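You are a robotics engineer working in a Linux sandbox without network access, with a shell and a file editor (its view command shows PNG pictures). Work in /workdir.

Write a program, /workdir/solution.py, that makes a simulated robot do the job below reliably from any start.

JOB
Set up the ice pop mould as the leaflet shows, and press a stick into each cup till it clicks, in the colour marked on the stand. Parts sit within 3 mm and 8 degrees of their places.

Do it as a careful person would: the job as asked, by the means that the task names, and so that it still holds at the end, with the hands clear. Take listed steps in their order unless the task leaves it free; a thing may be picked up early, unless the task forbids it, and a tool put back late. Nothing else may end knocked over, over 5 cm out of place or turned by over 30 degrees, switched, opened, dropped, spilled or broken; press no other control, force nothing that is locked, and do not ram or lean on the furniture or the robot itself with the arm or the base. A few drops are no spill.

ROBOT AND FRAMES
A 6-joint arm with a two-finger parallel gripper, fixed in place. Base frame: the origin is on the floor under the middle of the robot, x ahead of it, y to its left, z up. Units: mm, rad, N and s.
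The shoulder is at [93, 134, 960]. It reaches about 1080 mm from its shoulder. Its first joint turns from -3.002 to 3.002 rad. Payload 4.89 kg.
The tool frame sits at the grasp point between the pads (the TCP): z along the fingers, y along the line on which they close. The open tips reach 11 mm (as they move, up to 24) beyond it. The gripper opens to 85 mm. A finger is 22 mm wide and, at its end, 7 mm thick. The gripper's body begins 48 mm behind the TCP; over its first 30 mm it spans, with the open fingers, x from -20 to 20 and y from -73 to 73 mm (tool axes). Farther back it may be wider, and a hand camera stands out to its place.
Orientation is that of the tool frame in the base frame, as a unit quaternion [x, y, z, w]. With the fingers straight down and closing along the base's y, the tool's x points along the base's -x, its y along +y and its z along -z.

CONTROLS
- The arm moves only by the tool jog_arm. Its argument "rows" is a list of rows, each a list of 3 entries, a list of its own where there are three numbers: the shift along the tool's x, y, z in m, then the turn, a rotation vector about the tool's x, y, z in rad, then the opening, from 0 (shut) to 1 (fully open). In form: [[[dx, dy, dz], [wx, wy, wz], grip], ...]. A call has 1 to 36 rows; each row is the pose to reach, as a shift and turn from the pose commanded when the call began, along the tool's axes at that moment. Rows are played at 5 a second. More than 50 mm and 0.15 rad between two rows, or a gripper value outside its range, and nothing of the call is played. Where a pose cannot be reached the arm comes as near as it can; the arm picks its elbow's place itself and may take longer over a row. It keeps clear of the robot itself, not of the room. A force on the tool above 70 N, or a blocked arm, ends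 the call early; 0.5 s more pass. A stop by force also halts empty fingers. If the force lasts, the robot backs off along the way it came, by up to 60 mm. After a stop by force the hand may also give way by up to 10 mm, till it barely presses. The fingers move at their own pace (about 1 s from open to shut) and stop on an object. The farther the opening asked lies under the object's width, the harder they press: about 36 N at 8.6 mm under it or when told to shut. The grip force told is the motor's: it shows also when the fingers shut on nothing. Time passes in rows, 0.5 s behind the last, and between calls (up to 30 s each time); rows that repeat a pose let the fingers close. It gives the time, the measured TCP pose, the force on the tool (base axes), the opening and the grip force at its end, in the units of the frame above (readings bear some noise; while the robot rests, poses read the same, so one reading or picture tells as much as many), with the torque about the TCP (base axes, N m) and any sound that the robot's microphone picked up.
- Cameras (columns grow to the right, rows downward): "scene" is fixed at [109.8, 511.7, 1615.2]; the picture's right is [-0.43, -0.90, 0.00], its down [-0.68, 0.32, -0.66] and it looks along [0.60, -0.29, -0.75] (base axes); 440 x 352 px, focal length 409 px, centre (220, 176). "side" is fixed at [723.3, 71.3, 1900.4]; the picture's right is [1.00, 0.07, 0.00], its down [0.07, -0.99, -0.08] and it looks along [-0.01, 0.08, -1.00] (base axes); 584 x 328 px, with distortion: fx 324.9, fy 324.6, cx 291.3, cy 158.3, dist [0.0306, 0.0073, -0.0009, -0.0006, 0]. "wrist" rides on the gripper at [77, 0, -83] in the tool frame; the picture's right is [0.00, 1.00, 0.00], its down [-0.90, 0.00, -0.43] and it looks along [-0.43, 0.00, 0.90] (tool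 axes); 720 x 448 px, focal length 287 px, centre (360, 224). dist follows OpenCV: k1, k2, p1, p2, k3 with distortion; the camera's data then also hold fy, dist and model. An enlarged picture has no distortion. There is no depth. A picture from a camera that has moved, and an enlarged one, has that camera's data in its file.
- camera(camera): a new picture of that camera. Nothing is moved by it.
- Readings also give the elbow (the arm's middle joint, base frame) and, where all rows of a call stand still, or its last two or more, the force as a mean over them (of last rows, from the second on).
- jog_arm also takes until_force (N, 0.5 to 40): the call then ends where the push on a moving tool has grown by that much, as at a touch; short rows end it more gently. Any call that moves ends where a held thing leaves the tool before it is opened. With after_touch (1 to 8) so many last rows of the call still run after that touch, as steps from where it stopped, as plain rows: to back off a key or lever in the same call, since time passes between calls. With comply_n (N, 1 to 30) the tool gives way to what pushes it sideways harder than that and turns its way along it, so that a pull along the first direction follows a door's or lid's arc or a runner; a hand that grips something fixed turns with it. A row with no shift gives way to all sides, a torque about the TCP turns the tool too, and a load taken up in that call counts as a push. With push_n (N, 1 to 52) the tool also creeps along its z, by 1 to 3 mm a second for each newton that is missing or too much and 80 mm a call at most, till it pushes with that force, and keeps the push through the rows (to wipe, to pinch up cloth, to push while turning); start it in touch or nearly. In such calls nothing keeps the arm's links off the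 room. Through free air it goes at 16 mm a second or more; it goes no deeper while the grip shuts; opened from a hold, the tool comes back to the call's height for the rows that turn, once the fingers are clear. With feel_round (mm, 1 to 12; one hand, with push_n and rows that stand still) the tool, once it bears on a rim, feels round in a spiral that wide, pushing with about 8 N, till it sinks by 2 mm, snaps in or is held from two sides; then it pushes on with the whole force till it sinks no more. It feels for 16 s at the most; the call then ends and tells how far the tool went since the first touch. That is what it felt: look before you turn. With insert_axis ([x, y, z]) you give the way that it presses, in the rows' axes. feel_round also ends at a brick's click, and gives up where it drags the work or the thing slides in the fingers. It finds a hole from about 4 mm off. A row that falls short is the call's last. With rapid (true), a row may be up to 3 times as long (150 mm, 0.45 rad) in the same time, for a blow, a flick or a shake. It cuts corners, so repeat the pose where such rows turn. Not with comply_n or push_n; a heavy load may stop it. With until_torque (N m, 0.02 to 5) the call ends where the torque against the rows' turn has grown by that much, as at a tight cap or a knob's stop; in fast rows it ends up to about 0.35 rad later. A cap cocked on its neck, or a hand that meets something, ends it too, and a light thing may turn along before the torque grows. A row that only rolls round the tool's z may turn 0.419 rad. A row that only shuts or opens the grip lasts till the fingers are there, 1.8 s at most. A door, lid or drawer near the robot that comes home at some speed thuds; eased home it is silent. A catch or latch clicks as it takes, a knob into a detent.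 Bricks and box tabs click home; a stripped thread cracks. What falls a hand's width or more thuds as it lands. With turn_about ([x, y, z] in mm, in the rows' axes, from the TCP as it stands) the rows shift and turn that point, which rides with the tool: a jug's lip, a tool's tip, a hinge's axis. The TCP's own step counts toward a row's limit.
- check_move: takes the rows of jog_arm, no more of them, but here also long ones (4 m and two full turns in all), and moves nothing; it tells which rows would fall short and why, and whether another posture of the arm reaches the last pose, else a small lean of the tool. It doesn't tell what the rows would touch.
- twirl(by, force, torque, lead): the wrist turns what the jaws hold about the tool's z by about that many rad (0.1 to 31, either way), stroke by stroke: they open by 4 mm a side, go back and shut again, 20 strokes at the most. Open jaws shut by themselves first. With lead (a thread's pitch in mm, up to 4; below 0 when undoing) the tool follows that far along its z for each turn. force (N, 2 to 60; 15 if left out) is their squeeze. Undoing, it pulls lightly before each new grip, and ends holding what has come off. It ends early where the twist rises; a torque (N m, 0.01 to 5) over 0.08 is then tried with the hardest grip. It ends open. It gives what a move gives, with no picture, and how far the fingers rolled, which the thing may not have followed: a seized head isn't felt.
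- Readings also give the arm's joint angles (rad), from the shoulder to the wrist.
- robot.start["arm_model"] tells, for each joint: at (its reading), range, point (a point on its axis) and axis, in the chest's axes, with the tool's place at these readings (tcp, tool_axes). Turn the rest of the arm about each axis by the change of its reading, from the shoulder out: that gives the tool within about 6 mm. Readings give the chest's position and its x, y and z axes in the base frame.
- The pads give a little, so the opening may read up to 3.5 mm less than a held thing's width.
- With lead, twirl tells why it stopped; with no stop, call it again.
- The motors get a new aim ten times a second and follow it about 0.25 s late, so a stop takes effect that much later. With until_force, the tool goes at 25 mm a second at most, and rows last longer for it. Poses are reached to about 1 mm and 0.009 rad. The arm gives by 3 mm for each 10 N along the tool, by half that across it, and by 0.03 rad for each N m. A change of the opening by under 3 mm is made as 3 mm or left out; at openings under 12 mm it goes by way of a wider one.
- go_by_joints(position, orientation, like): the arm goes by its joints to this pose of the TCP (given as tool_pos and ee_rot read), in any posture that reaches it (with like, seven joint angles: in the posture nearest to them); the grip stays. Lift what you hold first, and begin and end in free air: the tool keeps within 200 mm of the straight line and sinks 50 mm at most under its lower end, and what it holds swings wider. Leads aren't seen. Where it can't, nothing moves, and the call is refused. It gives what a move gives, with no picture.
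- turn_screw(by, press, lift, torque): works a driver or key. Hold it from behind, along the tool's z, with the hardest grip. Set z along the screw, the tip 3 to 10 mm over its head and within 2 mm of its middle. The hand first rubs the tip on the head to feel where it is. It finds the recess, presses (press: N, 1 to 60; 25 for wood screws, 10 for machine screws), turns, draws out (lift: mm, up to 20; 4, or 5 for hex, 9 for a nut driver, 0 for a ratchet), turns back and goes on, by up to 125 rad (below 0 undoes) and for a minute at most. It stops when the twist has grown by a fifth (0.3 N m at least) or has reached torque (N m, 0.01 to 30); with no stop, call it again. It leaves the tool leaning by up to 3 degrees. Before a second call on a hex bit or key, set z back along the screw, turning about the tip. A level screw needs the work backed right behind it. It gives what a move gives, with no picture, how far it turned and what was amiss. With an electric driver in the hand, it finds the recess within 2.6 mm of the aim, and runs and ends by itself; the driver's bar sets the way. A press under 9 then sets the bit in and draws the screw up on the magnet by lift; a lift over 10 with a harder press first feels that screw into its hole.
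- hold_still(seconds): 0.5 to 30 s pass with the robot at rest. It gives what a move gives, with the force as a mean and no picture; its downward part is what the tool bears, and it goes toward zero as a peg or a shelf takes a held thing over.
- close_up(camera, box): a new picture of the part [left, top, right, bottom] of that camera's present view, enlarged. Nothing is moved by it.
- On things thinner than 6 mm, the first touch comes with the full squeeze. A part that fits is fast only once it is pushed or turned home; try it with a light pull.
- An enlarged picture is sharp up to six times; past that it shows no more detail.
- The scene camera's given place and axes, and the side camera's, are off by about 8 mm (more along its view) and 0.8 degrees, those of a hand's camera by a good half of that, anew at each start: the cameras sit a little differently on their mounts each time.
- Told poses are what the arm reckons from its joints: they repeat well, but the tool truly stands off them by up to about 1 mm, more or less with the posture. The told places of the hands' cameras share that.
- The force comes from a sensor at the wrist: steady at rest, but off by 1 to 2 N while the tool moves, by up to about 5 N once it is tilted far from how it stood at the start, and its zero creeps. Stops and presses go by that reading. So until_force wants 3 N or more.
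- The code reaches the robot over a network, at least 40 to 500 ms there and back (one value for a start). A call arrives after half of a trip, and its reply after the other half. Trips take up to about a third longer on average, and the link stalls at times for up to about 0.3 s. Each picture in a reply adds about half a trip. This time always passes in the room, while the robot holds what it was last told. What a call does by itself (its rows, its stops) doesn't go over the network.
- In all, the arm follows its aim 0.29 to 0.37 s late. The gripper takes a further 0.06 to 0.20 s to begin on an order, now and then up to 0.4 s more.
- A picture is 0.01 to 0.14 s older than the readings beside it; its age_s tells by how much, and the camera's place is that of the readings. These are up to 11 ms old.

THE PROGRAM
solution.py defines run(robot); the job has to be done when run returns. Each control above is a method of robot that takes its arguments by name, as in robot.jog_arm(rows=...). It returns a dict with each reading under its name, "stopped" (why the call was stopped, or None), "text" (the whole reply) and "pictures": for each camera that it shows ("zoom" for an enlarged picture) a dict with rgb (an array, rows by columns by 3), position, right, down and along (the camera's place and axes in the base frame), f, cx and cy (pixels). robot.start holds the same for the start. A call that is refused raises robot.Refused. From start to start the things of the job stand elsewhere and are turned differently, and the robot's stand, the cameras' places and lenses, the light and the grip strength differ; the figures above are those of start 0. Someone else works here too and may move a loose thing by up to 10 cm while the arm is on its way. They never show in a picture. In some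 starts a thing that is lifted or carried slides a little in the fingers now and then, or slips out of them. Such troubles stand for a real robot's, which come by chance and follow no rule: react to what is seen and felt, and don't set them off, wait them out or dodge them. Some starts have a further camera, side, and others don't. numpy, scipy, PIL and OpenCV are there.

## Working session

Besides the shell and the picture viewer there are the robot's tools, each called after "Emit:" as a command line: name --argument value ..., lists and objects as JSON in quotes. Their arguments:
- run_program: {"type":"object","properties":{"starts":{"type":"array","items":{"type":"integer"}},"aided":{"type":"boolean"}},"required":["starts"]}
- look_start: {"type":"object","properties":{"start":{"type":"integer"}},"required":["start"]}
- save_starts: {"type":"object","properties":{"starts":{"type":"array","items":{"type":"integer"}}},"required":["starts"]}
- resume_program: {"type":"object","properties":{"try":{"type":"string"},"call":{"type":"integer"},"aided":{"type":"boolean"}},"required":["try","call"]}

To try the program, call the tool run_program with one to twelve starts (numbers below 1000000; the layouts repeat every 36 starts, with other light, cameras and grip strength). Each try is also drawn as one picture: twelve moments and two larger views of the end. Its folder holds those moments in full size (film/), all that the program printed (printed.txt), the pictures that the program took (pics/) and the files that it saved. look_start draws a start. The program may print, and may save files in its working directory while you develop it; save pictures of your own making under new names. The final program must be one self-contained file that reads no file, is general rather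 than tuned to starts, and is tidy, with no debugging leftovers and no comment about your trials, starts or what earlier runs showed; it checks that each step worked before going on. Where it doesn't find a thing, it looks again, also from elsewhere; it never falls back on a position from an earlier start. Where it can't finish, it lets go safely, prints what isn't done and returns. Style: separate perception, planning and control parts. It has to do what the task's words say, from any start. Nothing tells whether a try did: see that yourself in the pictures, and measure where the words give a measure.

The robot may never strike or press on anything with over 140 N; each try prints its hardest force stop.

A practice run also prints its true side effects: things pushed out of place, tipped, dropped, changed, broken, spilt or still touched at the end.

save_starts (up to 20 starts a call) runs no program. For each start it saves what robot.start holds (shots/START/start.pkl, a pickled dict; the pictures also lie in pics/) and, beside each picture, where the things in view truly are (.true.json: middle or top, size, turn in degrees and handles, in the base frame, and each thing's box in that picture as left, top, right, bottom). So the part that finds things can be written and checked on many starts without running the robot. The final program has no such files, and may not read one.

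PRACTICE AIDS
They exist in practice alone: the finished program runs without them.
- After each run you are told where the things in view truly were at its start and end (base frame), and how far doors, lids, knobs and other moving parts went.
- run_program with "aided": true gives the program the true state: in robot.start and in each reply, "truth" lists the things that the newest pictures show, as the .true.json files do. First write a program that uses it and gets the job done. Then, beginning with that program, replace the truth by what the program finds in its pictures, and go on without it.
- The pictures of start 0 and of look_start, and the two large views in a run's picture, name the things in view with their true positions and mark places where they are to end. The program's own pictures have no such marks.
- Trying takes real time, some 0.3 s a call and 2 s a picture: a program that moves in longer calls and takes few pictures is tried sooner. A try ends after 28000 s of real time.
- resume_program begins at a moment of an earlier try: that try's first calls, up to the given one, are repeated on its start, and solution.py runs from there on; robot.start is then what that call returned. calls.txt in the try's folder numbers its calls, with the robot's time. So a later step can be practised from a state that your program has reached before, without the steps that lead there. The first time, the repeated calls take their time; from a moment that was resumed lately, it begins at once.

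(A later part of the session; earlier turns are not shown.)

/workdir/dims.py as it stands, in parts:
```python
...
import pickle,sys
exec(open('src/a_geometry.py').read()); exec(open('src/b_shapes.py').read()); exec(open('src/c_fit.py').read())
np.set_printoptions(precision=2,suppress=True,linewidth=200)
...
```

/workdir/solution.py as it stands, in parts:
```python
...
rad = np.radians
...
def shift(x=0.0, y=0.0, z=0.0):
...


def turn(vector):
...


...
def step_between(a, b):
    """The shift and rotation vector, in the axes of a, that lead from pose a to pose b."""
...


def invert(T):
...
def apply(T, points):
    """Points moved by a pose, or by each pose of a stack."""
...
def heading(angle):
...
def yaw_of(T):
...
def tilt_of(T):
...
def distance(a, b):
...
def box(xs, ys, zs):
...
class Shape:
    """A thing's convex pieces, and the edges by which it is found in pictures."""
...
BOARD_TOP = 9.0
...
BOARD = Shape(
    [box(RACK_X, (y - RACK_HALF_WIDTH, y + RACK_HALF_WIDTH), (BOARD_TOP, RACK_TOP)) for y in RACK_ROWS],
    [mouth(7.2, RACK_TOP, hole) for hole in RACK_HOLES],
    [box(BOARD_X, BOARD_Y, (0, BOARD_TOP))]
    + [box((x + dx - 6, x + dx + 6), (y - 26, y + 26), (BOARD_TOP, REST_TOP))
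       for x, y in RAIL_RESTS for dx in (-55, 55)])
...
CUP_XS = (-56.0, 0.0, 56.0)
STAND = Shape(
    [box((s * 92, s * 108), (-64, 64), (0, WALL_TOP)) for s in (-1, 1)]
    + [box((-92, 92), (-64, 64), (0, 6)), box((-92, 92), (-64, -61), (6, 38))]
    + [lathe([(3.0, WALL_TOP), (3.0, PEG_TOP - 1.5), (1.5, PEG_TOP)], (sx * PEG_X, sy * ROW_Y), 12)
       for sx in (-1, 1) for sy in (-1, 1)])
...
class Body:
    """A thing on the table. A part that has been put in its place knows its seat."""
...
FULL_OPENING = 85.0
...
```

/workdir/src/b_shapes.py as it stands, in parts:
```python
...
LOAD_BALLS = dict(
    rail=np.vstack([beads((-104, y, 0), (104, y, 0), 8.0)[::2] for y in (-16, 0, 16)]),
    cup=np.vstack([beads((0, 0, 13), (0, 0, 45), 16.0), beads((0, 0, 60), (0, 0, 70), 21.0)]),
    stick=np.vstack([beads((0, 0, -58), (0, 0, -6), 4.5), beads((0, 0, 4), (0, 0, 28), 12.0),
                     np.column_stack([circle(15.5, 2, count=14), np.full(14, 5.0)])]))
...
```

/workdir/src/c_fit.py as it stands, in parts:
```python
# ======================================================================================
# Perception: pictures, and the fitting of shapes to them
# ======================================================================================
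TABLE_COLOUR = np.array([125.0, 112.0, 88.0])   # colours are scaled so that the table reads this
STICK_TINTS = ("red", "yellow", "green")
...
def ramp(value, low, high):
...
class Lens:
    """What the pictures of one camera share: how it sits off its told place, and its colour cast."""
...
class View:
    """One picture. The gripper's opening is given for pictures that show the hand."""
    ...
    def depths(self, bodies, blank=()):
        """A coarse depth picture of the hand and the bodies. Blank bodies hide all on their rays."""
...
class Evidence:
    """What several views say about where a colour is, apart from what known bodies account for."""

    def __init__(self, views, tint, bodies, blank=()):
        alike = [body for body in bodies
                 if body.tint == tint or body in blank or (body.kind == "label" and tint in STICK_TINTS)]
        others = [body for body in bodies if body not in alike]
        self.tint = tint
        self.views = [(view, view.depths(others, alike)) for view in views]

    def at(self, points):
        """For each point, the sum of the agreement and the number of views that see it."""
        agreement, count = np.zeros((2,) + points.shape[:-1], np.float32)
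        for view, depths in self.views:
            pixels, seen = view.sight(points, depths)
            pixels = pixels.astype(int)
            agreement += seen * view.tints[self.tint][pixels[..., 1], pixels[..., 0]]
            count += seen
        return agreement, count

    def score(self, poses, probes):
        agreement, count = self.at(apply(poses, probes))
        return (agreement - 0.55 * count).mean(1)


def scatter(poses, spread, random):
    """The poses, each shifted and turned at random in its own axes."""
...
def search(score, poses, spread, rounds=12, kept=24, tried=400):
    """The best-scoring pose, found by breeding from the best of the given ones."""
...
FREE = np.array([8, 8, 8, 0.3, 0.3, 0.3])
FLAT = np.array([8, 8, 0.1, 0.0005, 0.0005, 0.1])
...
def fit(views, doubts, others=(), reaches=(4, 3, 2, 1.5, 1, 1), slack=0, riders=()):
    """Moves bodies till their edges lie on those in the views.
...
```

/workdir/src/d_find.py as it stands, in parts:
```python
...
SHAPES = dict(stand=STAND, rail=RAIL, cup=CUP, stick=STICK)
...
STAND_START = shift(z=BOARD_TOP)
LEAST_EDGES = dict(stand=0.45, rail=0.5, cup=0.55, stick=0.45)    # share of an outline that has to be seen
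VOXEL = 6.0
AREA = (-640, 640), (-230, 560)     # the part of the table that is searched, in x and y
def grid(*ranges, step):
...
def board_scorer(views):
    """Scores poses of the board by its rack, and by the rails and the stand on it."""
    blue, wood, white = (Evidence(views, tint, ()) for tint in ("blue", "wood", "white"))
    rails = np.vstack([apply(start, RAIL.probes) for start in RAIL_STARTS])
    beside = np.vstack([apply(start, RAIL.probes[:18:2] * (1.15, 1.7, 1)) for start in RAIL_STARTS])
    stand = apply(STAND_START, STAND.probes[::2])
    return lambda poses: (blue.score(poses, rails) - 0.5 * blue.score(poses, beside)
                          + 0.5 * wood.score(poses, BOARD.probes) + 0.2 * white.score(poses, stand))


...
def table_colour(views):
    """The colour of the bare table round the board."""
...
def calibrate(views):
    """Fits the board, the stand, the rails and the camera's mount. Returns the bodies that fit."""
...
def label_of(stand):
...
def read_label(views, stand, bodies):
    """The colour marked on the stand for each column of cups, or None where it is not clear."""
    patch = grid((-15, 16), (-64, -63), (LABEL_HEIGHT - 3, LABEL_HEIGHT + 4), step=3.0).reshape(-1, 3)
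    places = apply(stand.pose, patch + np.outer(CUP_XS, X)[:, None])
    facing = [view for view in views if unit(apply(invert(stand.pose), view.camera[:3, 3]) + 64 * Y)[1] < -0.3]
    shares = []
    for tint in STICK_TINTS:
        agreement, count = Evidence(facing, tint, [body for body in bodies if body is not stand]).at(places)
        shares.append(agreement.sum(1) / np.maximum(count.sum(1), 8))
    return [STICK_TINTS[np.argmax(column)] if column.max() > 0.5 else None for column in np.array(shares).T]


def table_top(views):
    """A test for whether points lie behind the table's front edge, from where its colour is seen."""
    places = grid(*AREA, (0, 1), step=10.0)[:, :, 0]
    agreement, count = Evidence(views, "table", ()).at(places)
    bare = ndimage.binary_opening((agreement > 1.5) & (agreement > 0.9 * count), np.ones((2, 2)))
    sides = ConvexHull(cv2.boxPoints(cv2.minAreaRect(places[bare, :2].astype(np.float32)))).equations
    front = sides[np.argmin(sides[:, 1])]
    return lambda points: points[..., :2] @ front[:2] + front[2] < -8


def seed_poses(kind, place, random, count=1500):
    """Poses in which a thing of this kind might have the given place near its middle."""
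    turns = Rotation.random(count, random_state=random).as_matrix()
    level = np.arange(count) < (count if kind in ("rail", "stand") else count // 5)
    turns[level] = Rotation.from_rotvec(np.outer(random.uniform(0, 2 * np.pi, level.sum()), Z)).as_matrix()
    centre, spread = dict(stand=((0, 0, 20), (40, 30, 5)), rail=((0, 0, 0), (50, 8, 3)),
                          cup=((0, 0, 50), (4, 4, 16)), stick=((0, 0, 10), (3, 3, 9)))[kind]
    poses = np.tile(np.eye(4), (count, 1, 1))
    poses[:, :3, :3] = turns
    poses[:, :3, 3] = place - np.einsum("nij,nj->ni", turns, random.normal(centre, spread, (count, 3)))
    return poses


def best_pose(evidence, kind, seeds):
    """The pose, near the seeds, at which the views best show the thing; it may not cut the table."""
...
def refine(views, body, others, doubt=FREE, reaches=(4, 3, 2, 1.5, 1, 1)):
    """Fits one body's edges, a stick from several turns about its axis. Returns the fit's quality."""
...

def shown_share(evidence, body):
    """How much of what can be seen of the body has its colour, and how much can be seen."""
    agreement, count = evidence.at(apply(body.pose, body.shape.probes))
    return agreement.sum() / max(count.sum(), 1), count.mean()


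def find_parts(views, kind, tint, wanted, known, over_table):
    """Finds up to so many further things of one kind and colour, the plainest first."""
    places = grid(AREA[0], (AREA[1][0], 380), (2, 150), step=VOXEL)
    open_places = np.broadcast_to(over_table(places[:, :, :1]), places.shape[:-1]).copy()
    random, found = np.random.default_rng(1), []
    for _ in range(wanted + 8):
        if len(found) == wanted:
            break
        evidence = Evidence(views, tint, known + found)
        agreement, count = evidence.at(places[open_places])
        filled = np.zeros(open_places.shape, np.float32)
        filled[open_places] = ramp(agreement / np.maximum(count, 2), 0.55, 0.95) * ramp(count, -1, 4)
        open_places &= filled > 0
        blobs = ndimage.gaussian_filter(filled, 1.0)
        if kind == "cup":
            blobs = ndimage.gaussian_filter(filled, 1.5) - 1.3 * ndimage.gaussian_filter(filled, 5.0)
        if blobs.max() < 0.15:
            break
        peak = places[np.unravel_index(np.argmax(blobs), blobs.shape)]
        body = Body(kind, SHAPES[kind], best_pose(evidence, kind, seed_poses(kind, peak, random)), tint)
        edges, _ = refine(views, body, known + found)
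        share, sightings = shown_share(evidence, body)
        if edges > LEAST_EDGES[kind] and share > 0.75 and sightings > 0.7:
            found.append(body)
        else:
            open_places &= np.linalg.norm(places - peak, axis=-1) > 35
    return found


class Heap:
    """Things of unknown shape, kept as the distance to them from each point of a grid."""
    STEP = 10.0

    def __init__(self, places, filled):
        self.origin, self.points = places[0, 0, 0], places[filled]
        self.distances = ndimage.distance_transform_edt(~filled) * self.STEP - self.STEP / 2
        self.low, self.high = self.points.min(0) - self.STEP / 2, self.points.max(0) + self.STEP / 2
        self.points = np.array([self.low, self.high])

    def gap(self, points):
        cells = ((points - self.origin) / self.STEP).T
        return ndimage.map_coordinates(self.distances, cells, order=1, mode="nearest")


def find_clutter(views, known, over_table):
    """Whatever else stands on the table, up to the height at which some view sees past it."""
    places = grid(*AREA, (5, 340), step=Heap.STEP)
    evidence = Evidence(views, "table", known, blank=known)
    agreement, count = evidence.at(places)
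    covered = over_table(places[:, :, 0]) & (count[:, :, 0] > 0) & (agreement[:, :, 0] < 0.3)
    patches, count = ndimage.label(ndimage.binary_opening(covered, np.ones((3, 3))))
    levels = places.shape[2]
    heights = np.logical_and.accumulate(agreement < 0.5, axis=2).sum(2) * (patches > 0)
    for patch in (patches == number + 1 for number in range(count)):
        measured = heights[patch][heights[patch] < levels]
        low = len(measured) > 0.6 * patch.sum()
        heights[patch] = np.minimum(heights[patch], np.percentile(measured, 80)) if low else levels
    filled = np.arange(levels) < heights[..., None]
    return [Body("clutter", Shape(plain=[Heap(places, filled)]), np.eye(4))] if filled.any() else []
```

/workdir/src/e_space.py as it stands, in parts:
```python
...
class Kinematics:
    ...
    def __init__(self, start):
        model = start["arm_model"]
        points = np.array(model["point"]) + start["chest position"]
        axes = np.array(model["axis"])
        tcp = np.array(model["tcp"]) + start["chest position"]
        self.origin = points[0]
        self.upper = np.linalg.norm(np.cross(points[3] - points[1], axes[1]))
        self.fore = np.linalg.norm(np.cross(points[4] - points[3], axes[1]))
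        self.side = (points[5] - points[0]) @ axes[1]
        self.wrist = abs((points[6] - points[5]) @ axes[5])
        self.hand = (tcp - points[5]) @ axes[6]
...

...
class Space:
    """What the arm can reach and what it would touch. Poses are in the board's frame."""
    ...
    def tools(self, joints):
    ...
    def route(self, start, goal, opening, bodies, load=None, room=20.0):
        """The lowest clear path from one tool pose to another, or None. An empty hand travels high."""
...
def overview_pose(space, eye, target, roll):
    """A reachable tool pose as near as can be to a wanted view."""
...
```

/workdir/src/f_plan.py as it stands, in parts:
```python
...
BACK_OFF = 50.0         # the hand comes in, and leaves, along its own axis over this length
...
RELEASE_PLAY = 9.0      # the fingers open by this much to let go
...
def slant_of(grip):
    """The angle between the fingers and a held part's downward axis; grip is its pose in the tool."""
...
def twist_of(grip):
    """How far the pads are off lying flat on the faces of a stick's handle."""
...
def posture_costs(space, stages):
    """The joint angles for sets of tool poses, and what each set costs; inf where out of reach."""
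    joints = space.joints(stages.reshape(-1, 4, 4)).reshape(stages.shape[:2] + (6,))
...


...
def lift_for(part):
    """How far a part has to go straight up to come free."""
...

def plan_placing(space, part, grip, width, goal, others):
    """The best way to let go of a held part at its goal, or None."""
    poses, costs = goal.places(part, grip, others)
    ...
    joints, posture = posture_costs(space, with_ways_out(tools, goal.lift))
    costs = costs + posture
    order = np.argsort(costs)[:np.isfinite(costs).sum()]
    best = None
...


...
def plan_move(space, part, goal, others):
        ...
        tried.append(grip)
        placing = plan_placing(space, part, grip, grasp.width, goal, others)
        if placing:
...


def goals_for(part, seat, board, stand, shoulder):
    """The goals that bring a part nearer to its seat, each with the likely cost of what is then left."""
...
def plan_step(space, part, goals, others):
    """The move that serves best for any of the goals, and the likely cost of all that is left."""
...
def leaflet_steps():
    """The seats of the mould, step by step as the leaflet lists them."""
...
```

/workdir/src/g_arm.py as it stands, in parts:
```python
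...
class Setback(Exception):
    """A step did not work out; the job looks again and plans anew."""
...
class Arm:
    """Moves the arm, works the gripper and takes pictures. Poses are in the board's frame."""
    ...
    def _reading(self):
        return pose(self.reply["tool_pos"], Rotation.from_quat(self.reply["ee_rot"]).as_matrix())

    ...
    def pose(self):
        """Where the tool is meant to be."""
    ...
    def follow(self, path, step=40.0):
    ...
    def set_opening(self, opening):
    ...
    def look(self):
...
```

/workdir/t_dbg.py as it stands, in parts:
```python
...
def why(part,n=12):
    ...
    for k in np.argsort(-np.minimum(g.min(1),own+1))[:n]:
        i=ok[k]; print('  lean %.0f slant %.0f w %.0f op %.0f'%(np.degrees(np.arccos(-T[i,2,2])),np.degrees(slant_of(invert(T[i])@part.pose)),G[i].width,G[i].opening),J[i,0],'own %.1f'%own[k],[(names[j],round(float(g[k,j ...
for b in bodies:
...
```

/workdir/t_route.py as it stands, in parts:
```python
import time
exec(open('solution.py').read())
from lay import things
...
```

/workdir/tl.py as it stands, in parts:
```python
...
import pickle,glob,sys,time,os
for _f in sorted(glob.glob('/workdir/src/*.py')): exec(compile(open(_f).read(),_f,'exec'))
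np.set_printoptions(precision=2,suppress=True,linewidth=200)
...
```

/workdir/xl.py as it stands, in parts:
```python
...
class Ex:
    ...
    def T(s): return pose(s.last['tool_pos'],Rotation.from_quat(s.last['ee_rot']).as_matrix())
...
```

```bash
cd /workdir && python3 - <<'E'
p='src/c_fit.py'; s=open(p).read()
s=s.replace('''    """What several views say about where a colour is, apart from what known bodies account for."""

    def __init__(self, views, tint, bodies, blank=()):
        alike = [body for body in bodies
                 if body.tint == tint or body in blank or (body.kind == "label" and tint in STICK_TINTS)]
        others = [body for body in bodies if body not in alike]
        self.tint = tint
        self.views = [(view, view.depths(others, alike)) for view in views]
''','''    """What several views say about where a colour is. Bodies hide what lies behind them; blank
    ones, which account for the colour where they are seen, also what lies before them."""

    def __init__(self, views, tint, bodies=(), blank=()):
        others = [body for body in bodies if body not in blank]
        self.tint = tint
        self.views = [(view, view.depths(others, blank)) for view in views]
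''')
open(p,'w').write(s)

p='src/d_find.py'; s=open(p).read()
s=s.replace('Evidence(views, tint, ())','Evidence(views, tint)').replace('Evidence(views, "table", ())','Evidence(views, "table")')
s=s.replace('''        agreement, count = Evidence(facing, tint, [body for body in bodies if body is not stand]).at(places)
''','''        agreement, count = Evidence(facing, tint, bodies).at(places)
''').replace('''    """The colour marked on the stand for each column of cups, or None where it is not clear."""''','''    """The colour marked on the stand for each column of cups, or None where the bodies hide it."""''')
a=s.index('def table_top'); b=s.index('def seed_poses')
s=s[:a]+'''def table_front(views):
    """The line of the table's front edge, from where the table's colour is seen."""
    places = grid(*AREA, (0, 1), step=10.0)[:, :, 0]
    agreement, count = Evidence(views, "table").at(places)
    bare = ndimage.binary_opening((agreement > 1.5) & (agreement > 0.9 * count), np.ones((2, 2)))
    sides = ConvexHull(cv2.boxPoints(cv2.minAreaRect(places[bare, :2].astype(np.float32)))).equations
    return sides[np.argmin(sides[:, 1])]


def over_table(points, front):
    return points[..., :2] @ front[:2] + front[2] < -8


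'''+s[b:]
a=s.index('def shown_share'); b=s.index('class Heap')
s=s[:a]+'''def shown_share(evidence, body):
    """How much of what can be seen of the body has its colour, and how much can be seen."""
    agreement, count = evidence.at(apply(body.pose, body.shape.probes))
    return agreement.sum() / max(count.sum(), 1), count.mean()


def confirm(views, body, others, doubt=FREE):
    """Fits a body to the views; tells whether they show it there. If not, it stays as it was."""
    trial = body.at(body.pose)
    edges, count = refine(views, trial, others, doubt)
    share, _ = shown_share(Evidence(views, body.tint, others), trial)
    if edges > LEAST_EDGES[body.kind] and count >= 12 and share > 0.7:
        body.pose = trial.pose
        return True
    return False


def is_missing(views, body, others):
    """Whether the views look well at the body's place and do not show its colour there."""
    share, sightings = shown_share(Evidence(views, body.tint, others), body)
    return sightings > 0.5 and share < 0.35


def find_parts(views, kind, tint, wanted, known, front):
    """Finds up to so many further things of one kind and colour, the plainest first."""
    places = grid(AREA[0], (AREA[1][0], 380), (2, 150), step=VOXEL)
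    open_places = over_table(places, front)
    random, found = np.random.default_rng(1), []
    for _ in range(wanted + 8):
        if len(found) >= wanted:
            break
        alike = [body for body in known + found if body.tint == tint or body.kind == "label" and kind == "stick"]
        evidence = Evidence(views, tint, known + found, alike)
        agreement, count = evidence.at(places[open_places])
        filled = np.zeros(open_places.shape, np.float32)
        filled[open_places] = ramp(agreement / np.maximum(count, 2), 0.55, 0.95) * ramp(count, -1, 4)
        open_places &= filled > 0
        blobs = ndimage.gaussian_filter(filled, 1.0)
        if kind == "cup":
            blobs = ndimage.gaussian_filter(filled, 1.5) - 1.3 * ndimage.gaussian_filter(filled, 5.0)
        if blobs.max() < 0.15:
            break
        peak = places[np.unravel_index(np.argmax(blobs), blobs.shape)]
        body = Body(kind, SHAPES[kind], best_pose(evidence, kind, seed_poses(kind, peak, random)), tint)
        edges, _ = refine(views, body, known + found)
        share, sightings = shown_share(evidence, body)
        if edges > LEAST_EDGES[kind] and share > 0.75 and sightings > 0.7:
            found.append(body)
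        else:
            open_places &= np.linalg.norm(places - peak, axis=-1) > 35
    return found


'''+s[b:]
s=s.replace('def find_clutter(views, known, over_table):','def find_clutter(views, known, front):').replace('over_table(places[:, :, 0]) &','over_table(places[:, :, 0], front) &')
open(p,'w').write(s)

p='src/f_plan.py'; s=open(p).read()
s=s.replace('''def plan_placing(space, part, grip, width, goal, others):
    """The best way to let go of a held part at its goal, or None."""''','''def plan_placing(space, part, grip, width, goal, others, hand):
    """The best way to let go of a held part at its goal, or None. Short ways from the hand are preferred."""''')
s=s.replace('''    costs = costs + posture
    order''','''    way = np.abs(joints[:, 2] - space.joints(hand)).max(1)
    costs = costs + posture + np.nan_to_num(0.1 * way + 0.4 * np.minimum(way / 0.15, 1))
    order''')
s=s.replace('plan_placing(space, part, grip, grasp.width, goal, others)','plan_placing(space, part, grip, grasp.width, goal, others, grasp.tool)')
open(p,'w').write(s)
E
mv src/e_space.py src/f_space.py; mv src/f_plan.py src/g_plan.py; mv src/g_arm.py src/h_arm.py
cat > src/e_scene.py <<'E'
# ======================================================================================
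# Perception: the scene as a whole
# ======================================================================================

PARTS = [("rail", "blue", 2)] + [("stick", tint, 2) for tint in STICK_TINTS] + [("cup", "white", 6)]
NEAR_LEVEL = np.array([4, 4, 1.5, 0.002, 0.002, 0.04])


def levelled(T, height):
    return pose((*T[:2, 3], height), turn(yaw_of(T) * Z)[:3, :3])


class Scene:
    """What is known to be on the table, and how far the mould is built."""

    def __init__(self, seats, board, stand, rails, front):
        self.seats, self.board, self.stand, self.front = seats, board, stand, front
        self.loose, self.clutter = list(rails), []
        self.marks = [None] * len(CUP_XS)

    @property
    def seated(self):
        return [seat.part for seat in self.seats if seat.part]

    @property
    def complete(self):
        return len(self.loose + self.seated) >= len(self.seats) and all(self.marks)

    def things(self, *without):
        bodies = [self.board, self.stand, label_of(self.stand)] + self.seated + self.loose
        return [body for body in bodies if body not in without]

    def obstacles(self, *without):
        return self.things(*without) + self.clutter

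    def put_in(self, part, seat):
        self.loose.remove(part)
        seat.part, part.pose = part, self.stand.pose @ seat.place

    def refit_board(self, views):
        self.board.pose = levelled(self.board.pose, 0)
        fit(views, {self.board: FLAT}, self.things(self.board))

    def refit_mould(self, views):
        """Fits the stand together with all that is seated in it; tells whether it was seen there."""
        before, members = self.stand.pose, [self.stand] + self.seated
        self._put_stand(levelled(before, BOARD_TOP))
        quality = fit(views, {self.stand: NEAR_LEVEL}, self.things(*members), riders=self.seated).values()
        seen = sum(share * count for share, count in quality) > 0.45 * max(sum(count for _, count in quality), 30)
        if not seen:
            self._put_stand(before)
        return seen

    def _put_stand(self, new_pose):
        self.stand.pose = new_pose
        for seat in self.seats:
            if seat.part:
                seat.part.pose = new_pose @ seat.place

    def _find_stand(self, views):
        for stand in find_parts(views, "stand", "white", 1, [self.board], self.front):
            self._put_stand(stand.pose @ turn(np.pi * Z * (stand.pose[0, 0] < 0)))

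    def update(self, views):
        """Brings all that is known up to date from a set of overviews."""
        self.refit_board(views)
        if not self.refit_mould(views):
            self._find_stand(views)
            self.refit_mould(views)
        for seat in reversed(self.seats):
            bearing = any(other.part and seat in other.supports for other in self.seats)
            if seat.part and not bearing and is_missing(views, seat.part, self.things(seat.part)):
                seat.part = None
        self.loose = [part for part in self.loose if confirm(views, part, self.things(part))]
        for kind, tint, number in PARTS:
            wanted = number - sum(part.tint == tint for part in self.seated + self.loose)
            self.loose += find_parts(views, kind, tint, wanted, self.things(), self.front)
        seen = read_label(views, self.stand, self.seated + self.loose)
        self.marks = [old or new for old, new in zip(self.marks, seen)]
        self.clutter = find_clutter(views, self.things(), self.front)


E
cat > src/i_job.py <<'E'
# ======================================================================================
# Control: looking round
# ======================================================================================

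# Each overview: where the camera stands, what it looks at, and which way is up in the picture.
OVERVIEWS = [((-330, -140, 400), (-300, 20, 0), 90), ((0, -250, 330), (0, 0, 30), 90),
             ((290, -160, 400), (280, 10, 0), 90), ((250, 60, 400), (300, 40, 0), 0),
             ((60, 190, 400), (140, 50, 0), -40), ((-250, 170, 400), (-230, 30, 0), 200),
             ((-40, 0, 420), (-40, 40, 0), 140)]
FIRST_LOOKS = [((-40, -120, 540), (0, 30, 0), 90), ((-200, -160, 560), (-60, 30, 0), 90)]
# Until the table has been seen, the arm keeps out of these boxes: the work, and all behind it.
UNSEEN = [Body("unseen", Shape(plain=[box((-500, 500), (-180, 300), (0, 150)),
                                      box((-500, 500), (300, 700), (0, 330))]), np.eye(4))]
CLEAR_HEIGHT = 190.0


class Surveyor:
    """Finds the board, sets the frame on it, and takes overviews of the table."""

    def __init__(self, arm):
        self.arm, self.space = arm, arm.space
        self.rounds = 0

    def _views_from(self, viewpoints, obstacles, offset=(0, 0, 0)):
        views = []
        for eye, target, roll in viewpoints:
            tool = overview_pose(self.space, np.add(eye, offset), target, rad(roll))
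            path = None if tool is None else self.space.route(self.arm.pose, tool, self.arm.opening, obstacles)
            if path is not None and self.arm.follow(path):
                views.append(self.arm.look())
        return views

    def _reframe(self, board_pose, views, bodies=()):
        self.space.frame = self.space.frame @ board_pose
        for view in views:
            view.told = invert(board_pose) @ view.told
        for body in bodies:
            body.pose = invert(board_pose) @ body.pose

    def _glances(self):
        """The pictures given at the start; then new ones, with the hand raised and swung to both sides."""
        yield [View(picture, np.eye(4), Lens()) for picture in self.arm.robot.start["pictures"].values()]
        raised = self.space.joints(shift(z=150) @ self.arm.pose)[0]
        for swing in (0.0, 0.5, -0.5, 1.0, -1.0):
            path = self.space.route(self.arm.pose, self.space.tools(raised + swing * np.eye(6)[0])[0], FULL_OPENING, [])
            if path is not None and self.arm.follow(path):
                yield [self.arm.look()]

    def _find_board(self):
        """Sets the frame roughly on the board."""
        for views in self._glances():
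            found = [board for board in map(locate_board, views) if board is not None]
            if found:
                break
        else:
            raise Setback("the board is not to be seen")
        self._reframe(found[np.argmax(board_scorer(views)(np.array(found)))], views)
        lower = max(self.arm.pose[2, 3] + 130 - FIRST_LOOKS[0][0][2], 0)
        looks = self._views_from(FIRST_LOOKS, [], (0, 0, lower))
        seeds = [shift(*place) for place in grid((-150, 151), (-150, 151), (-120, 151), step=20.0).reshape(-1, 3)]
        board = search(board_scorer(looks), np.array(seeds), (12, 12, 12, 0, 0, 0.05))
        self._reframe(board, [])

    def first_survey(self, seats):
        self._find_board()
        views = self._views_from(OVERVIEWS, UNSEEN)
        if len(views) < 3:
            raise Setback("the table cannot be looked over")
        self.arm.lens.gain = TABLE_COLOUR / table_colour(views)
        bodies = calibrate(views)
        if not bodies or bodies[0].kind != "board":
            raise Setback("the board does not look as it should")
        self._reframe(levelled(bodies[0].pose, bodies[0].pose[2, 3]), views, bodies)
        stands = [body for body in bodies if body.kind == "stand"] + [Body("stand", STAND, STAND_START, "white")]
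        scene = Scene(seats, bodies[0], stands[0], [body for body in bodies if body.kind == "rail"], table_front(views))
        scene.update(views)
        return scene

    def survey(self, scene):
        """Looks the table over anew, from slightly other places each time."""
        self.rounds += 1
        scene.update(self._views_from(OVERVIEWS, scene.obstacles() + UNSEEN, 35 * heading(2.4 * self.rounds)))


# ======================================================================================
# Control: taking and placing
# ======================================================================================

TOUCH = 5.0                                         # N; the push that counts as a touch
SQUEEZE = dict(rail=7.0, cup=4.0, stick=10.0)       # the opening asked lies this far under the width
NEAR = np.array([2.5, 2.5, 2.5, 0.06, 0.06, 0.15])
PLAY = dict(rail=3.0, cup=4.0, stick=9.0)           # a part may come to rest this far above its place
PRESS_FORCES = (20.0, 30.0, 40.0)
RETRY_OFFSETS = [(0, 0), (0, 0), (1.5, 0), (-1.5, 0), (0, 1.5), (0, -1.5)]


class Hand:
    """Picks parts up and puts them down, checking each step by sight and touch."""

    def __init__(self, arm, scene):
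        self.arm, self.space, self.scene = arm, arm.space, scene
        self.held = self.grip = None    # the part in the fingers, and its pose in the tool frame

    def go(self, tool):
        """Travels to a pose by a clear way."""
        load = None
        if self.held:
            load = LOAD_BALLS[self.held.kind].copy()
            load[:, :3] = apply(self.grip, load[:, :3])
        path = self.space.route(self.arm.pose, tool, self.arm.opening, self.scene.obstacles(self.held), load)
        if path is None:
            raise Setback("there is no clear way")
        if not self.arm.follow(path):
            raise Setback("the arm was stopped on its way")

    def rise(self):
        """Brings the hand up, clear of all the work."""
        joints = self.space.raised(self.arm.pose, CLEAR_HEIGHT)
        if joints is not None and self.arm.pose[2, 3] < CLEAR_HEIGHT - 5:
            self.go(self.space.tools(joints)[0])

    def pick(self, part, grasp, lift):
        self.arm.set_opening(grasp.opening)
        self.go(grasp.tool @ shift(z=-BACK_OFF))
        tool = self._aim_at(part, grasp.tool)
        self.arm.move(tool @ shift(z=-BACK_OFF + 5))
        if not self.arm.move(tool, until_force=TOUCH):
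            if distance(self.arm.pose, tool) > 4:
                self.arm.move(tool @ shift(z=-BACK_OFF))
                raise Setback(f"the fingers met something on the way to a {part.kind}")
            self.arm.move(shift(z=0.8) @ self.arm.pose)
        self.arm.set_opening(max(grasp.width - SQUEEZE[part.kind], 0))
        self.held, self.grip = part, invert(self.arm.pose) @ part.pose
        if not self.arm.move(shift(z=lift) @ self.arm.pose, rest=2, until_force=2 * TOUCH):
            raise Setback(f"a {part.kind} did not come up")
        self._measure_grip(self.arm.look())

    def _aim_at(self, part, tool):
        """Looks at the part from close by, and lets the planned grasp follow it."""
        before, views = part.pose, [self.arm.look()]
        if not confirm(views, part, self.scene.things(part), NEAR):
            raise Setback(f"a {part.kind} is not where it was seen")
        change = part.pose @ invert(before)
        place = apply(change, tool[:3, 3]) * (1, 1, 0) + tool[2, 3] * Z
        return pose(place, turn(step_between(np.eye(4), change)[5] * Z)[:3, :3] @ tool[:3, :3])

    def _measure_grip(self, view):
        """Finds how the part sits in the fingers, also after it has slid."""
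        part, others = self.held, self.scene.things(self.held)
        part.pose = view.tool @ self.grip
        if not confirm([view], part, others, FREE):
            seeds = view.tool @ scatter(np.tile(np.eye(4), (600, 1, 1)), (6, 1, 6, 0.03, 0.3, 0.03),
                                        np.random.default_rng(0)) @ self.grip
            part.pose = best_pose(Evidence([view], part.tint, others), part.kind, seeds)
            if not confirm([view], part, others, FREE):
                raise Setback(f"the {part.kind} is not seen in the fingers")
        self.grip = invert(view.tool) @ part.pose

    def _hover(self, goal):
        """Brings the held part over its goal, and corrects by sight till it hangs right."""
        for attempt in range(5):
            placing = plan_placing(self.space, self.held, self.grip, self.arm.opening, goal,
                                   self.scene.obstacles(self.held), self.arm.pose)
            if placing is None:
                raise Setback(f"the {self.held.kind} cannot be put down as it is held")
            above = shift(z=goal.lift) @ placing.tool
            off = np.abs(step_between(self.arm.pose, above))
            if attempt and off[:3].max() < 4 and off[3:].max() < 0.05:
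                return placing
            self.go(above)
            view = self.arm.look()
            self._measure_grip(view)
            if goal.anchor is self.scene.stand and not self.scene.refit_mould([view]):
                raise Setback("the stand is not where it was seen")
        raise Setback(f"the {self.held.kind} keeps shifting in the fingers")

    def _lower(self, goal):
        """Lowers the held part till it rests at its goal; after a miss it looks and tries again."""
        for offset in RETRY_OFFSETS:
            tool = shift(*offset) @ self._hover(goal).tool
            above = shift(z=goal.lift) @ tool
            self.arm.move(above, rest=1)
            self.arm.move(shift(z=-1.5) @ tool, step=5.0, until_force=TOUCH)
            if self.arm.pose[2, 3] - tool[2, 3] < PLAY[self.held.kind]:
                return tool
            self.arm.move(above, rest=2)
        raise Setback(f"the {self.held.kind} does not go into its place")

    def _press(self, tool):
        """Pushes a stick down, harder each time, till it clicks."""
        for force in PRESS_FORCES:
            self.arm.move(shift(z=-2 - 0.35 * force) @ tool, step=2.0, until_force=force)
            if self.arm.clicked:
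                return True
        return False

    def let_go(self):
        self.held.pose = self.arm.pose @ self.grip
        self.held = None
        self.arm.set_opening(self.arm.opening + RELEASE_PLAY + 2)
        self.arm.move(self.arm.pose @ shift(z=-BACK_OFF), rest=2, until_force=2 * TOUCH)

    def place(self, goal):
        part = self.held
        tool = self._lower(goal)
        seating = isinstance(goal, ToSeat) and not goal.loosely
        if seating and part.kind == "stick":
            self._press(tool)
        self.let_go()
        views = [self.arm.look()]
        if seating:
            part.pose = self.scene.stand.pose @ goal.seat.place
        if not confirm(views, part, self.scene.things(part), NEAR):
            raise Setback(f"the {part.kind} is not seen where it was put")
        if seating:
            self.scene.put_in(part, goal.seat)
        self.rise()


# ======================================================================================
# Control: the job
# ======================================================================================

class Job:
    def __init__(self, robot):
        self.space = Space(robot.start)
        self.arm = Arm(robot, self.space)
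        self.surveyor = Surveyor(self.arm)
        self.steps = leaflet_steps()
        self.scene = self.hand = None

    def begin(self):
        self.scene = self.surveyor.first_survey([seat for step in self.steps for seat in step])
        self.hand = Hand(self.arm, self.scene)

    def choose(self, seat):
        scene = self.scene
        parts = [part for part in scene.loose if part.kind == seat.kind
                 and (part.kind != "stick" or part.tint == scene.marks[seat.column])]
        parts = sorted(parts, key=lambda part: (tilt_of(part.pose) > 1, np.linalg.norm(part.pose[:2, 3])))[:2]
        plans = [plan_step(self.space, part, goals_for(part, seat, scene.board, scene.stand, self.space.shoulder),
                           scene.obstacles(part)) for part in parts]
        return min(plans, key=lambda plan: plan[1], default=(None, 0))[0]

    def advance(self, seat):
        move = self.choose(seat)
        if move is None:
            raise Setback(f"no way is found to fill the {seat.name}")
        self.hand.pick(move.part, move.grasp, lift_for(move.part))
        self.hand.place(move.goal)

    def run(self):
        if not self.scene:
            self.begin()
        for seat in self.scene.seats:
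            if seat.kind == "stick" and not all(self.scene.marks):
                self.surveyor.survey(self.scene)
            while not seat.part:
                self.advance(seat)


def run(robot):
    Job(robot).run()
E
cat > dev.py <<'E'


# ---------------------------------------------------------------- development wrapper
import pickle, traceback, time as _time
_LOG = open('dev.log', 'w'); _REC = []; _N = [0]
DEG = np.array([1, 1, 1, 57.3, 57.3, 57.3])
np.set_printoptions(precision=1, suppress=True, linewidth=200)
def LOG(*a):
    print('[%d]' % _N[0], *[round(float(x), 2) if isinstance(x, (float, np.floating)) else x for x in a], file=_LOG, flush=True)
def show(b): return '%s %s %s yaw %.1f tilt %.1f head %.0f'%(b.kind,b.tint,b.pose[:3,3].round(1),np.degrees(yaw_of(b.pose)),np.degrees(tilt_of(b.pose)),np.degrees(np.arctan2(b.pose[1,2],b.pose[0,2])))
def _bodies(bs): return [(b.kind, b.tint, b.pose.copy()) for b in bs if b.kind != 'clutter']
def dump_state(job):
    sc = job.scene
    return dict(frame=job.space.frame, mount=job.arm.lens.mount, gain=job.arm.lens.gain, aim=job.arm.aim, error=job.arm.error,
                asked=job.arm.asked_opening, board=sc.board.pose, stand=sc.stand.pose, front=sc.front, marks=list(sc.marks),
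                loose=_bodies(sc.loose), seats=[_bodies([s.part])[0] if s.part else None for s in sc.seats],
                clutter=np.packbits(sc.clutter[0].shape.solids[0].distances < 0) if sc.clutter else None,
                held=sc.loose.index(job.hand.held) if job.hand and job.hand.held in sc.loose else None, grip=job.hand.grip if job.hand else None)
def load_state(job, d):
    job.space.frame = d['frame']; a = job.arm; a.lens.mount, a.lens.gain, a.aim, a.error, a.asked_opening = d['mount'], d['gain'], d['aim'], d['error'], d['asked']
    mk = lambda k, t, P: Body(k, SHAPES[k], P, t)
    sc = job.scene = Scene([s for st in job.steps for s in st], Body('board', BOARD, d['board'], 'wood'), mk('stand', 'white', d['stand']), [mk(*b) for b in d['loose']], d['front'])
    sc.marks = d['marks']
    for s, b in zip(sc.seats, d['seats']): s.part = b and mk(*b)
    if d['clutter'] is not None:
        g = grid(*AREA, (5, 340), step=Heap.STEP); f = np.unpackbits(d['clutter'])[:g[..., 0].size].reshape(g.shape[:-1]) > 0
        sc.clutter = [Body('clutter', Shape(plain=[Heap(g, f)]), np.eye(4))]
    job.hand = Hand(a, sc)
    if d['held'] is not None: job.hand.held, job.hand.grip = sc.loose[d['held']], d['grip']
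class Recorder:
    def __init__(self, robot):
        self._r = robot; self.start = robot.start; self.Refused = robot.Refused; self.job = None
    def __getattr__(self, name):
        def call(**kw):
            _N[0] += 1
            state = dump_state(self.job) if name == 'camera' and self.job and self.job.scene else None
            r = getattr(self._r, name)(**kw)
            opts = {k: v for k, v in kw.items() if k != 'rows'}
            if name == 'jog_arm':
                extra = [l for l in r['text'].split('\n') if l.split(':')[0] not in ('time', 'tool_pos', 'ee_rot', 'ft_force', 'mean force', 'torque', 'opening', 'finger_force', 'joint angles', 'elbow', 'chest position', 'chest axes') and not l.startswith('joints allow')]
                if opts or extra or not np.any(kw['rows'][-1][0]) or np.abs(kw['rows'][-1][0]).max() < 1e-6:
                    F = invert(self.job.space.frame)
                    LOG('    jog', len(kw['rows']), opts, 't', r['time'], apply(F, r['tool_pos']), 'F', F[:3, :3] @ r['ft_force'], 'op', r['opening'], 'ff', r['finger_force'], ' / '.join(extra)[:260])
            rec = {k: v for k, v in r.items() if k != 'pictures'}
            rec['pictures'] = {k: dict(p, rgb=cv2.imencode('.png', p['rgb'])[1]) for k, p in r.get('pictures', {}).items()}
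            _REC.append(dict(n=_N[0], name=name, kw=kw, reply=rec, state=state, frame=self.job.space.frame))
            return r
        return call
_STATES = {}
def _wrap(owner, name, before=None, after=None):
    f = owner[name] if isinstance(owner, dict) else getattr(owner, name)
    def g(*a, **k):
        c = before(*a, **k) if before else None
        r = f(*a, **k)
        if after: after(r, c, *a, **k)
        return r
    if isinstance(owner, dict): owner[name] = g
    else: setattr(owner, name, g)
_Q = [None, None]; _INSURVEY = [False]
def _setq(i):
    def f(r, *a, **k): _Q[i] = r
    return f
_wrap(globals(), 'refine', after=_setq(0)); _wrap(globals(), 'shown_share', after=_setq(1))
def _conf(r, c, views, body, *a, **k):
    if not _INSURVEY[0] or not r: LOG('   confirm', r, show(body), 'moved', step_between(c, body.pose) * DEG, 'edges %.2f/%d' % _Q[0], 'share %.2f/%.2f' % _Q[1])
_wrap(globals(), 'confirm', before=lambda v, b, *a, **k: b.pose.copy(), after=_conf)
_wrap(Scene, 'refit_mould', before=lambda s, v: s.stand.pose.copy(), after=lambda r, c, s, v: LOG('   mould', r, s.stand.pose[:3, 3], 'yaw %.2f' % np.degrees(yaw_of(s.stand.pose))))
def _upd(r, c, s, v):
    _INSURVEY[0] = False
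    LOG('SURVEY', len(v), 'views; marks', s.marks, 'seated', len(s.seated), 'loose', len(s.loose), 'board', s.board.pose[:2, 3], 'yaw %.1f' % np.degrees(yaw_of(s.board.pose)))
    for b in s.loose: LOG('     ', show(b))
_wrap(Scene, 'update', before=lambda s, v: _INSURVEY.__setitem__(0, True), after=_upd)
def _adv(job, *a, **k):
    _STATES[_N[0]] = dump_state(job); LOG('ADVANCE', *[getattr(x, 'name', '') for x in a], 't', job.arm.reply['time'], 'cpu %.0f' % _time.process_time())
_wrap(Job, 'advance', before=_adv)
_lean = lambda T: np.degrees(np.arccos(np.clip(-T[2, 2], -1, 1)))
def _chosen(m, c, job, *a, **k):
    if m is None: return LOG('  no move')
    LOG('  MOVE', show(m.part), type(m.goal).__name__, 'loosely' * getattr(m.goal, 'loosely', False), 'cost %.1f+%.1f w %.0f slant %.0f twist %.0f lean %.0f/%.0f' % (m.grasp.cost, m.placing.cost, m.grasp.width, np.degrees(slant_of(invert(m.grasp.tool) @ m.part.pose)), np.degrees(twist_of(invert(m.grasp.tool) @ m.part.pose)), _lean(m.grasp.tool), _lean(m.placing.tool)))
_wrap(Job, 'choose', after=_chosen)
_wrap(Hand, '_hover', after=lambda r, c, h, g: LOG('   hover: tool', r.tool[:3, 3], 'lean %.0f' % _lean(r.tool), 'grip', h.grip[:3, 3], 'slant %.1f twist %.1f' % (np.degrees(slant_of(h.grip)), np.degrees(twist_of(h.grip))), 'off', step_between(h.arm.pose, shift(z=g.lift) @ r.tool) * DEG))
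_wrap(Surveyor, '_reframe', after=lambda r, c, s, P, *a, **k: LOG('reframe', step_between(np.eye(4), P) * DEG))
_oldinit = Setback.__init__
def _sb(self, *a): _oldinit(self, *a); LOG('SETBACK', *a)
Setback.__init__ = _sb
RESUME = None
def run(robot):
    rec = Recorder(robot)
    if RESUME:
        old = pickle.load(open('/workdir/runs/%s/rec.pkl' % RESUME[0], 'rb'))
        rec.start = dict(old['start'], **robot.start); rec.start['arm_model'] = old['start']['arm_model']; _N[0] = RESUME[1]
    job = rec.job = Job(rec)
    if RESUME: load_state(job, old['states'][RESUME[1]])
    try: job.run()
    except Exception:
        LOG(traceback.format_exc()); print(traceback.format_exc()[-300:])
    finally:
        pickle.dump(dict(rec=_REC, states=_STATES, start=dict(rec.start), final=dump_state(job) if job.scene else None), open('rec.pkl', 'wb'))
        LOG('END cpu %.0f' % _time.process_time())
E
cat > build.py <<'E'
# usage: build.py [dev [run call]]
import sys,glob
s='\n\n\n'.join(open(f).read().strip('\n') for f in sorted(glob.glob('/workdir/src/*.py')))+'\n'
if 'dev' in sys.argv:
    d=open('/workdir/dev.py').read()
    if len(sys.argv)>3: d=d.replace('RESUME = None','RESUME = (%r, %d)'%(sys.argv[2],int(sys.argv[3])))
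    s+=d
compile(s,'solution.py','exec'); open('/workdir/solution.py','w').write(s); print(len(s.split('\n')),'lines')
E
python3 build.py dev; python3 -m pyflakes solution.py 2>&1 | head
```

```text
1836 lines
python3.13: No module named pyflakes
```

Emit:
run_program --starts '[0]' --aided true

```text
start 0: the program ran to its end; ended at 277 s after 123 calls; force stops 0; side effects: mould cup is still touched; picture: runs/010_start0/film.png
truly, at the start (base frame, mm): blue rail middle [655.0, 464.0, 766.0], turned -45.0 degrees; blue rail middle [973.0, 146.0, 766.0], turned -45.0 degrees; mould cup middle [529.0, 569.0, 781.0], turned -155.0 degrees; mould cup middle [440.0, 391.0, 781.0], turned -31.0 degrees; mould cup middle [542.0, 260.0, 781.0], turned 57.0 degrees; mould cup middle [514.0, 332.0, 781.0], turned 67.0 degrees; mould cup middle [563.0, 405.0, 790.0], turned 180.0 degrees; mould cup middle [629.0, 195.0, 781.0], turned 18.0 degrees; red pop stick middle [1008.0, -37.0, 758.0], turned 29.0 degrees; yellow pop stick middle [785.0, 22.0, 763.0], turned -101.0 degrees; green pop stick middle [955.0, 13.0, 802.0], turned -128.0 degrees; red pop stick middle [969.0, -91.0, 763.0], turned -71.0 degrees; yellow pop stick middle [884.0, 127.0, 804.0], turned -45.0 degrees; green pop stick middle [898.0, 64.0, 799.0], turned 147.0 degrees; mould stand middle [742.0, 233.0, 794.0], turned -45.0 degrees; mould board middle [767.0, 258.0, 775.0], turned -45.0 degrees
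truly, at the end (base frame, mm): blue rail middle [765.0, 256.0, 828.0], turned -45.0 degrees; blue rail middle [720.0, 211.0, 828.0], turned 135.0 degrees; mould cup middle [529.0, 569.0, 781.0], turned -155.0 degrees; mould cup middle [680.0, 250.0, 804.0], turned -50.0 degrees; mould cup middle [542.0, 259.0, 820.0], turned 56.0 degrees; mould cup middle [804.0, 216.0, 804.0], turned 63.0 degrees; mould cup middle [765.0, 256.0, 804.0], turned -176.0 degrees; mould cup middle [726.0, 295.0, 804.0], turned -2.0 degrees; red pop stick middle [1008.0, -37.0, 758.0], turned 29.0 degrees; yellow pop stick middle [785.0, 22.0, 763.0], turned -101.0 degrees; green pop stick middle [955.0, 12.0, 802.0], turned -128.0 degrees; red pop stick middle [969.0, -91.0, 763.0], turned -71.0 degrees; yellow pop stick middle [884.0, 127.0, 804.0], turned -45.0 degrees; green pop stick middle [898.0, 64.0, 799.0], turned 147.0 degrees; mould stand middle [742.0, 233.0, 794.0], turned -45.0 degrees; mould board middle [767.0, 258.0, 775.0], turned -45.0 degrees
^^^^^^^^
  File "solution.py", line 1609, in pick
    self._measure_grip(self.arm.look())
    ~~~~~~~~~~~~~~~~~~^^^^^^^^^^^^^^^^^
  File "solution.py", line 1629, in _measure_grip
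    raise Setback(f"the {part.kind} is not seen in the fingers")
<run_path>.Setback: the cup is not seen in the fingers
```

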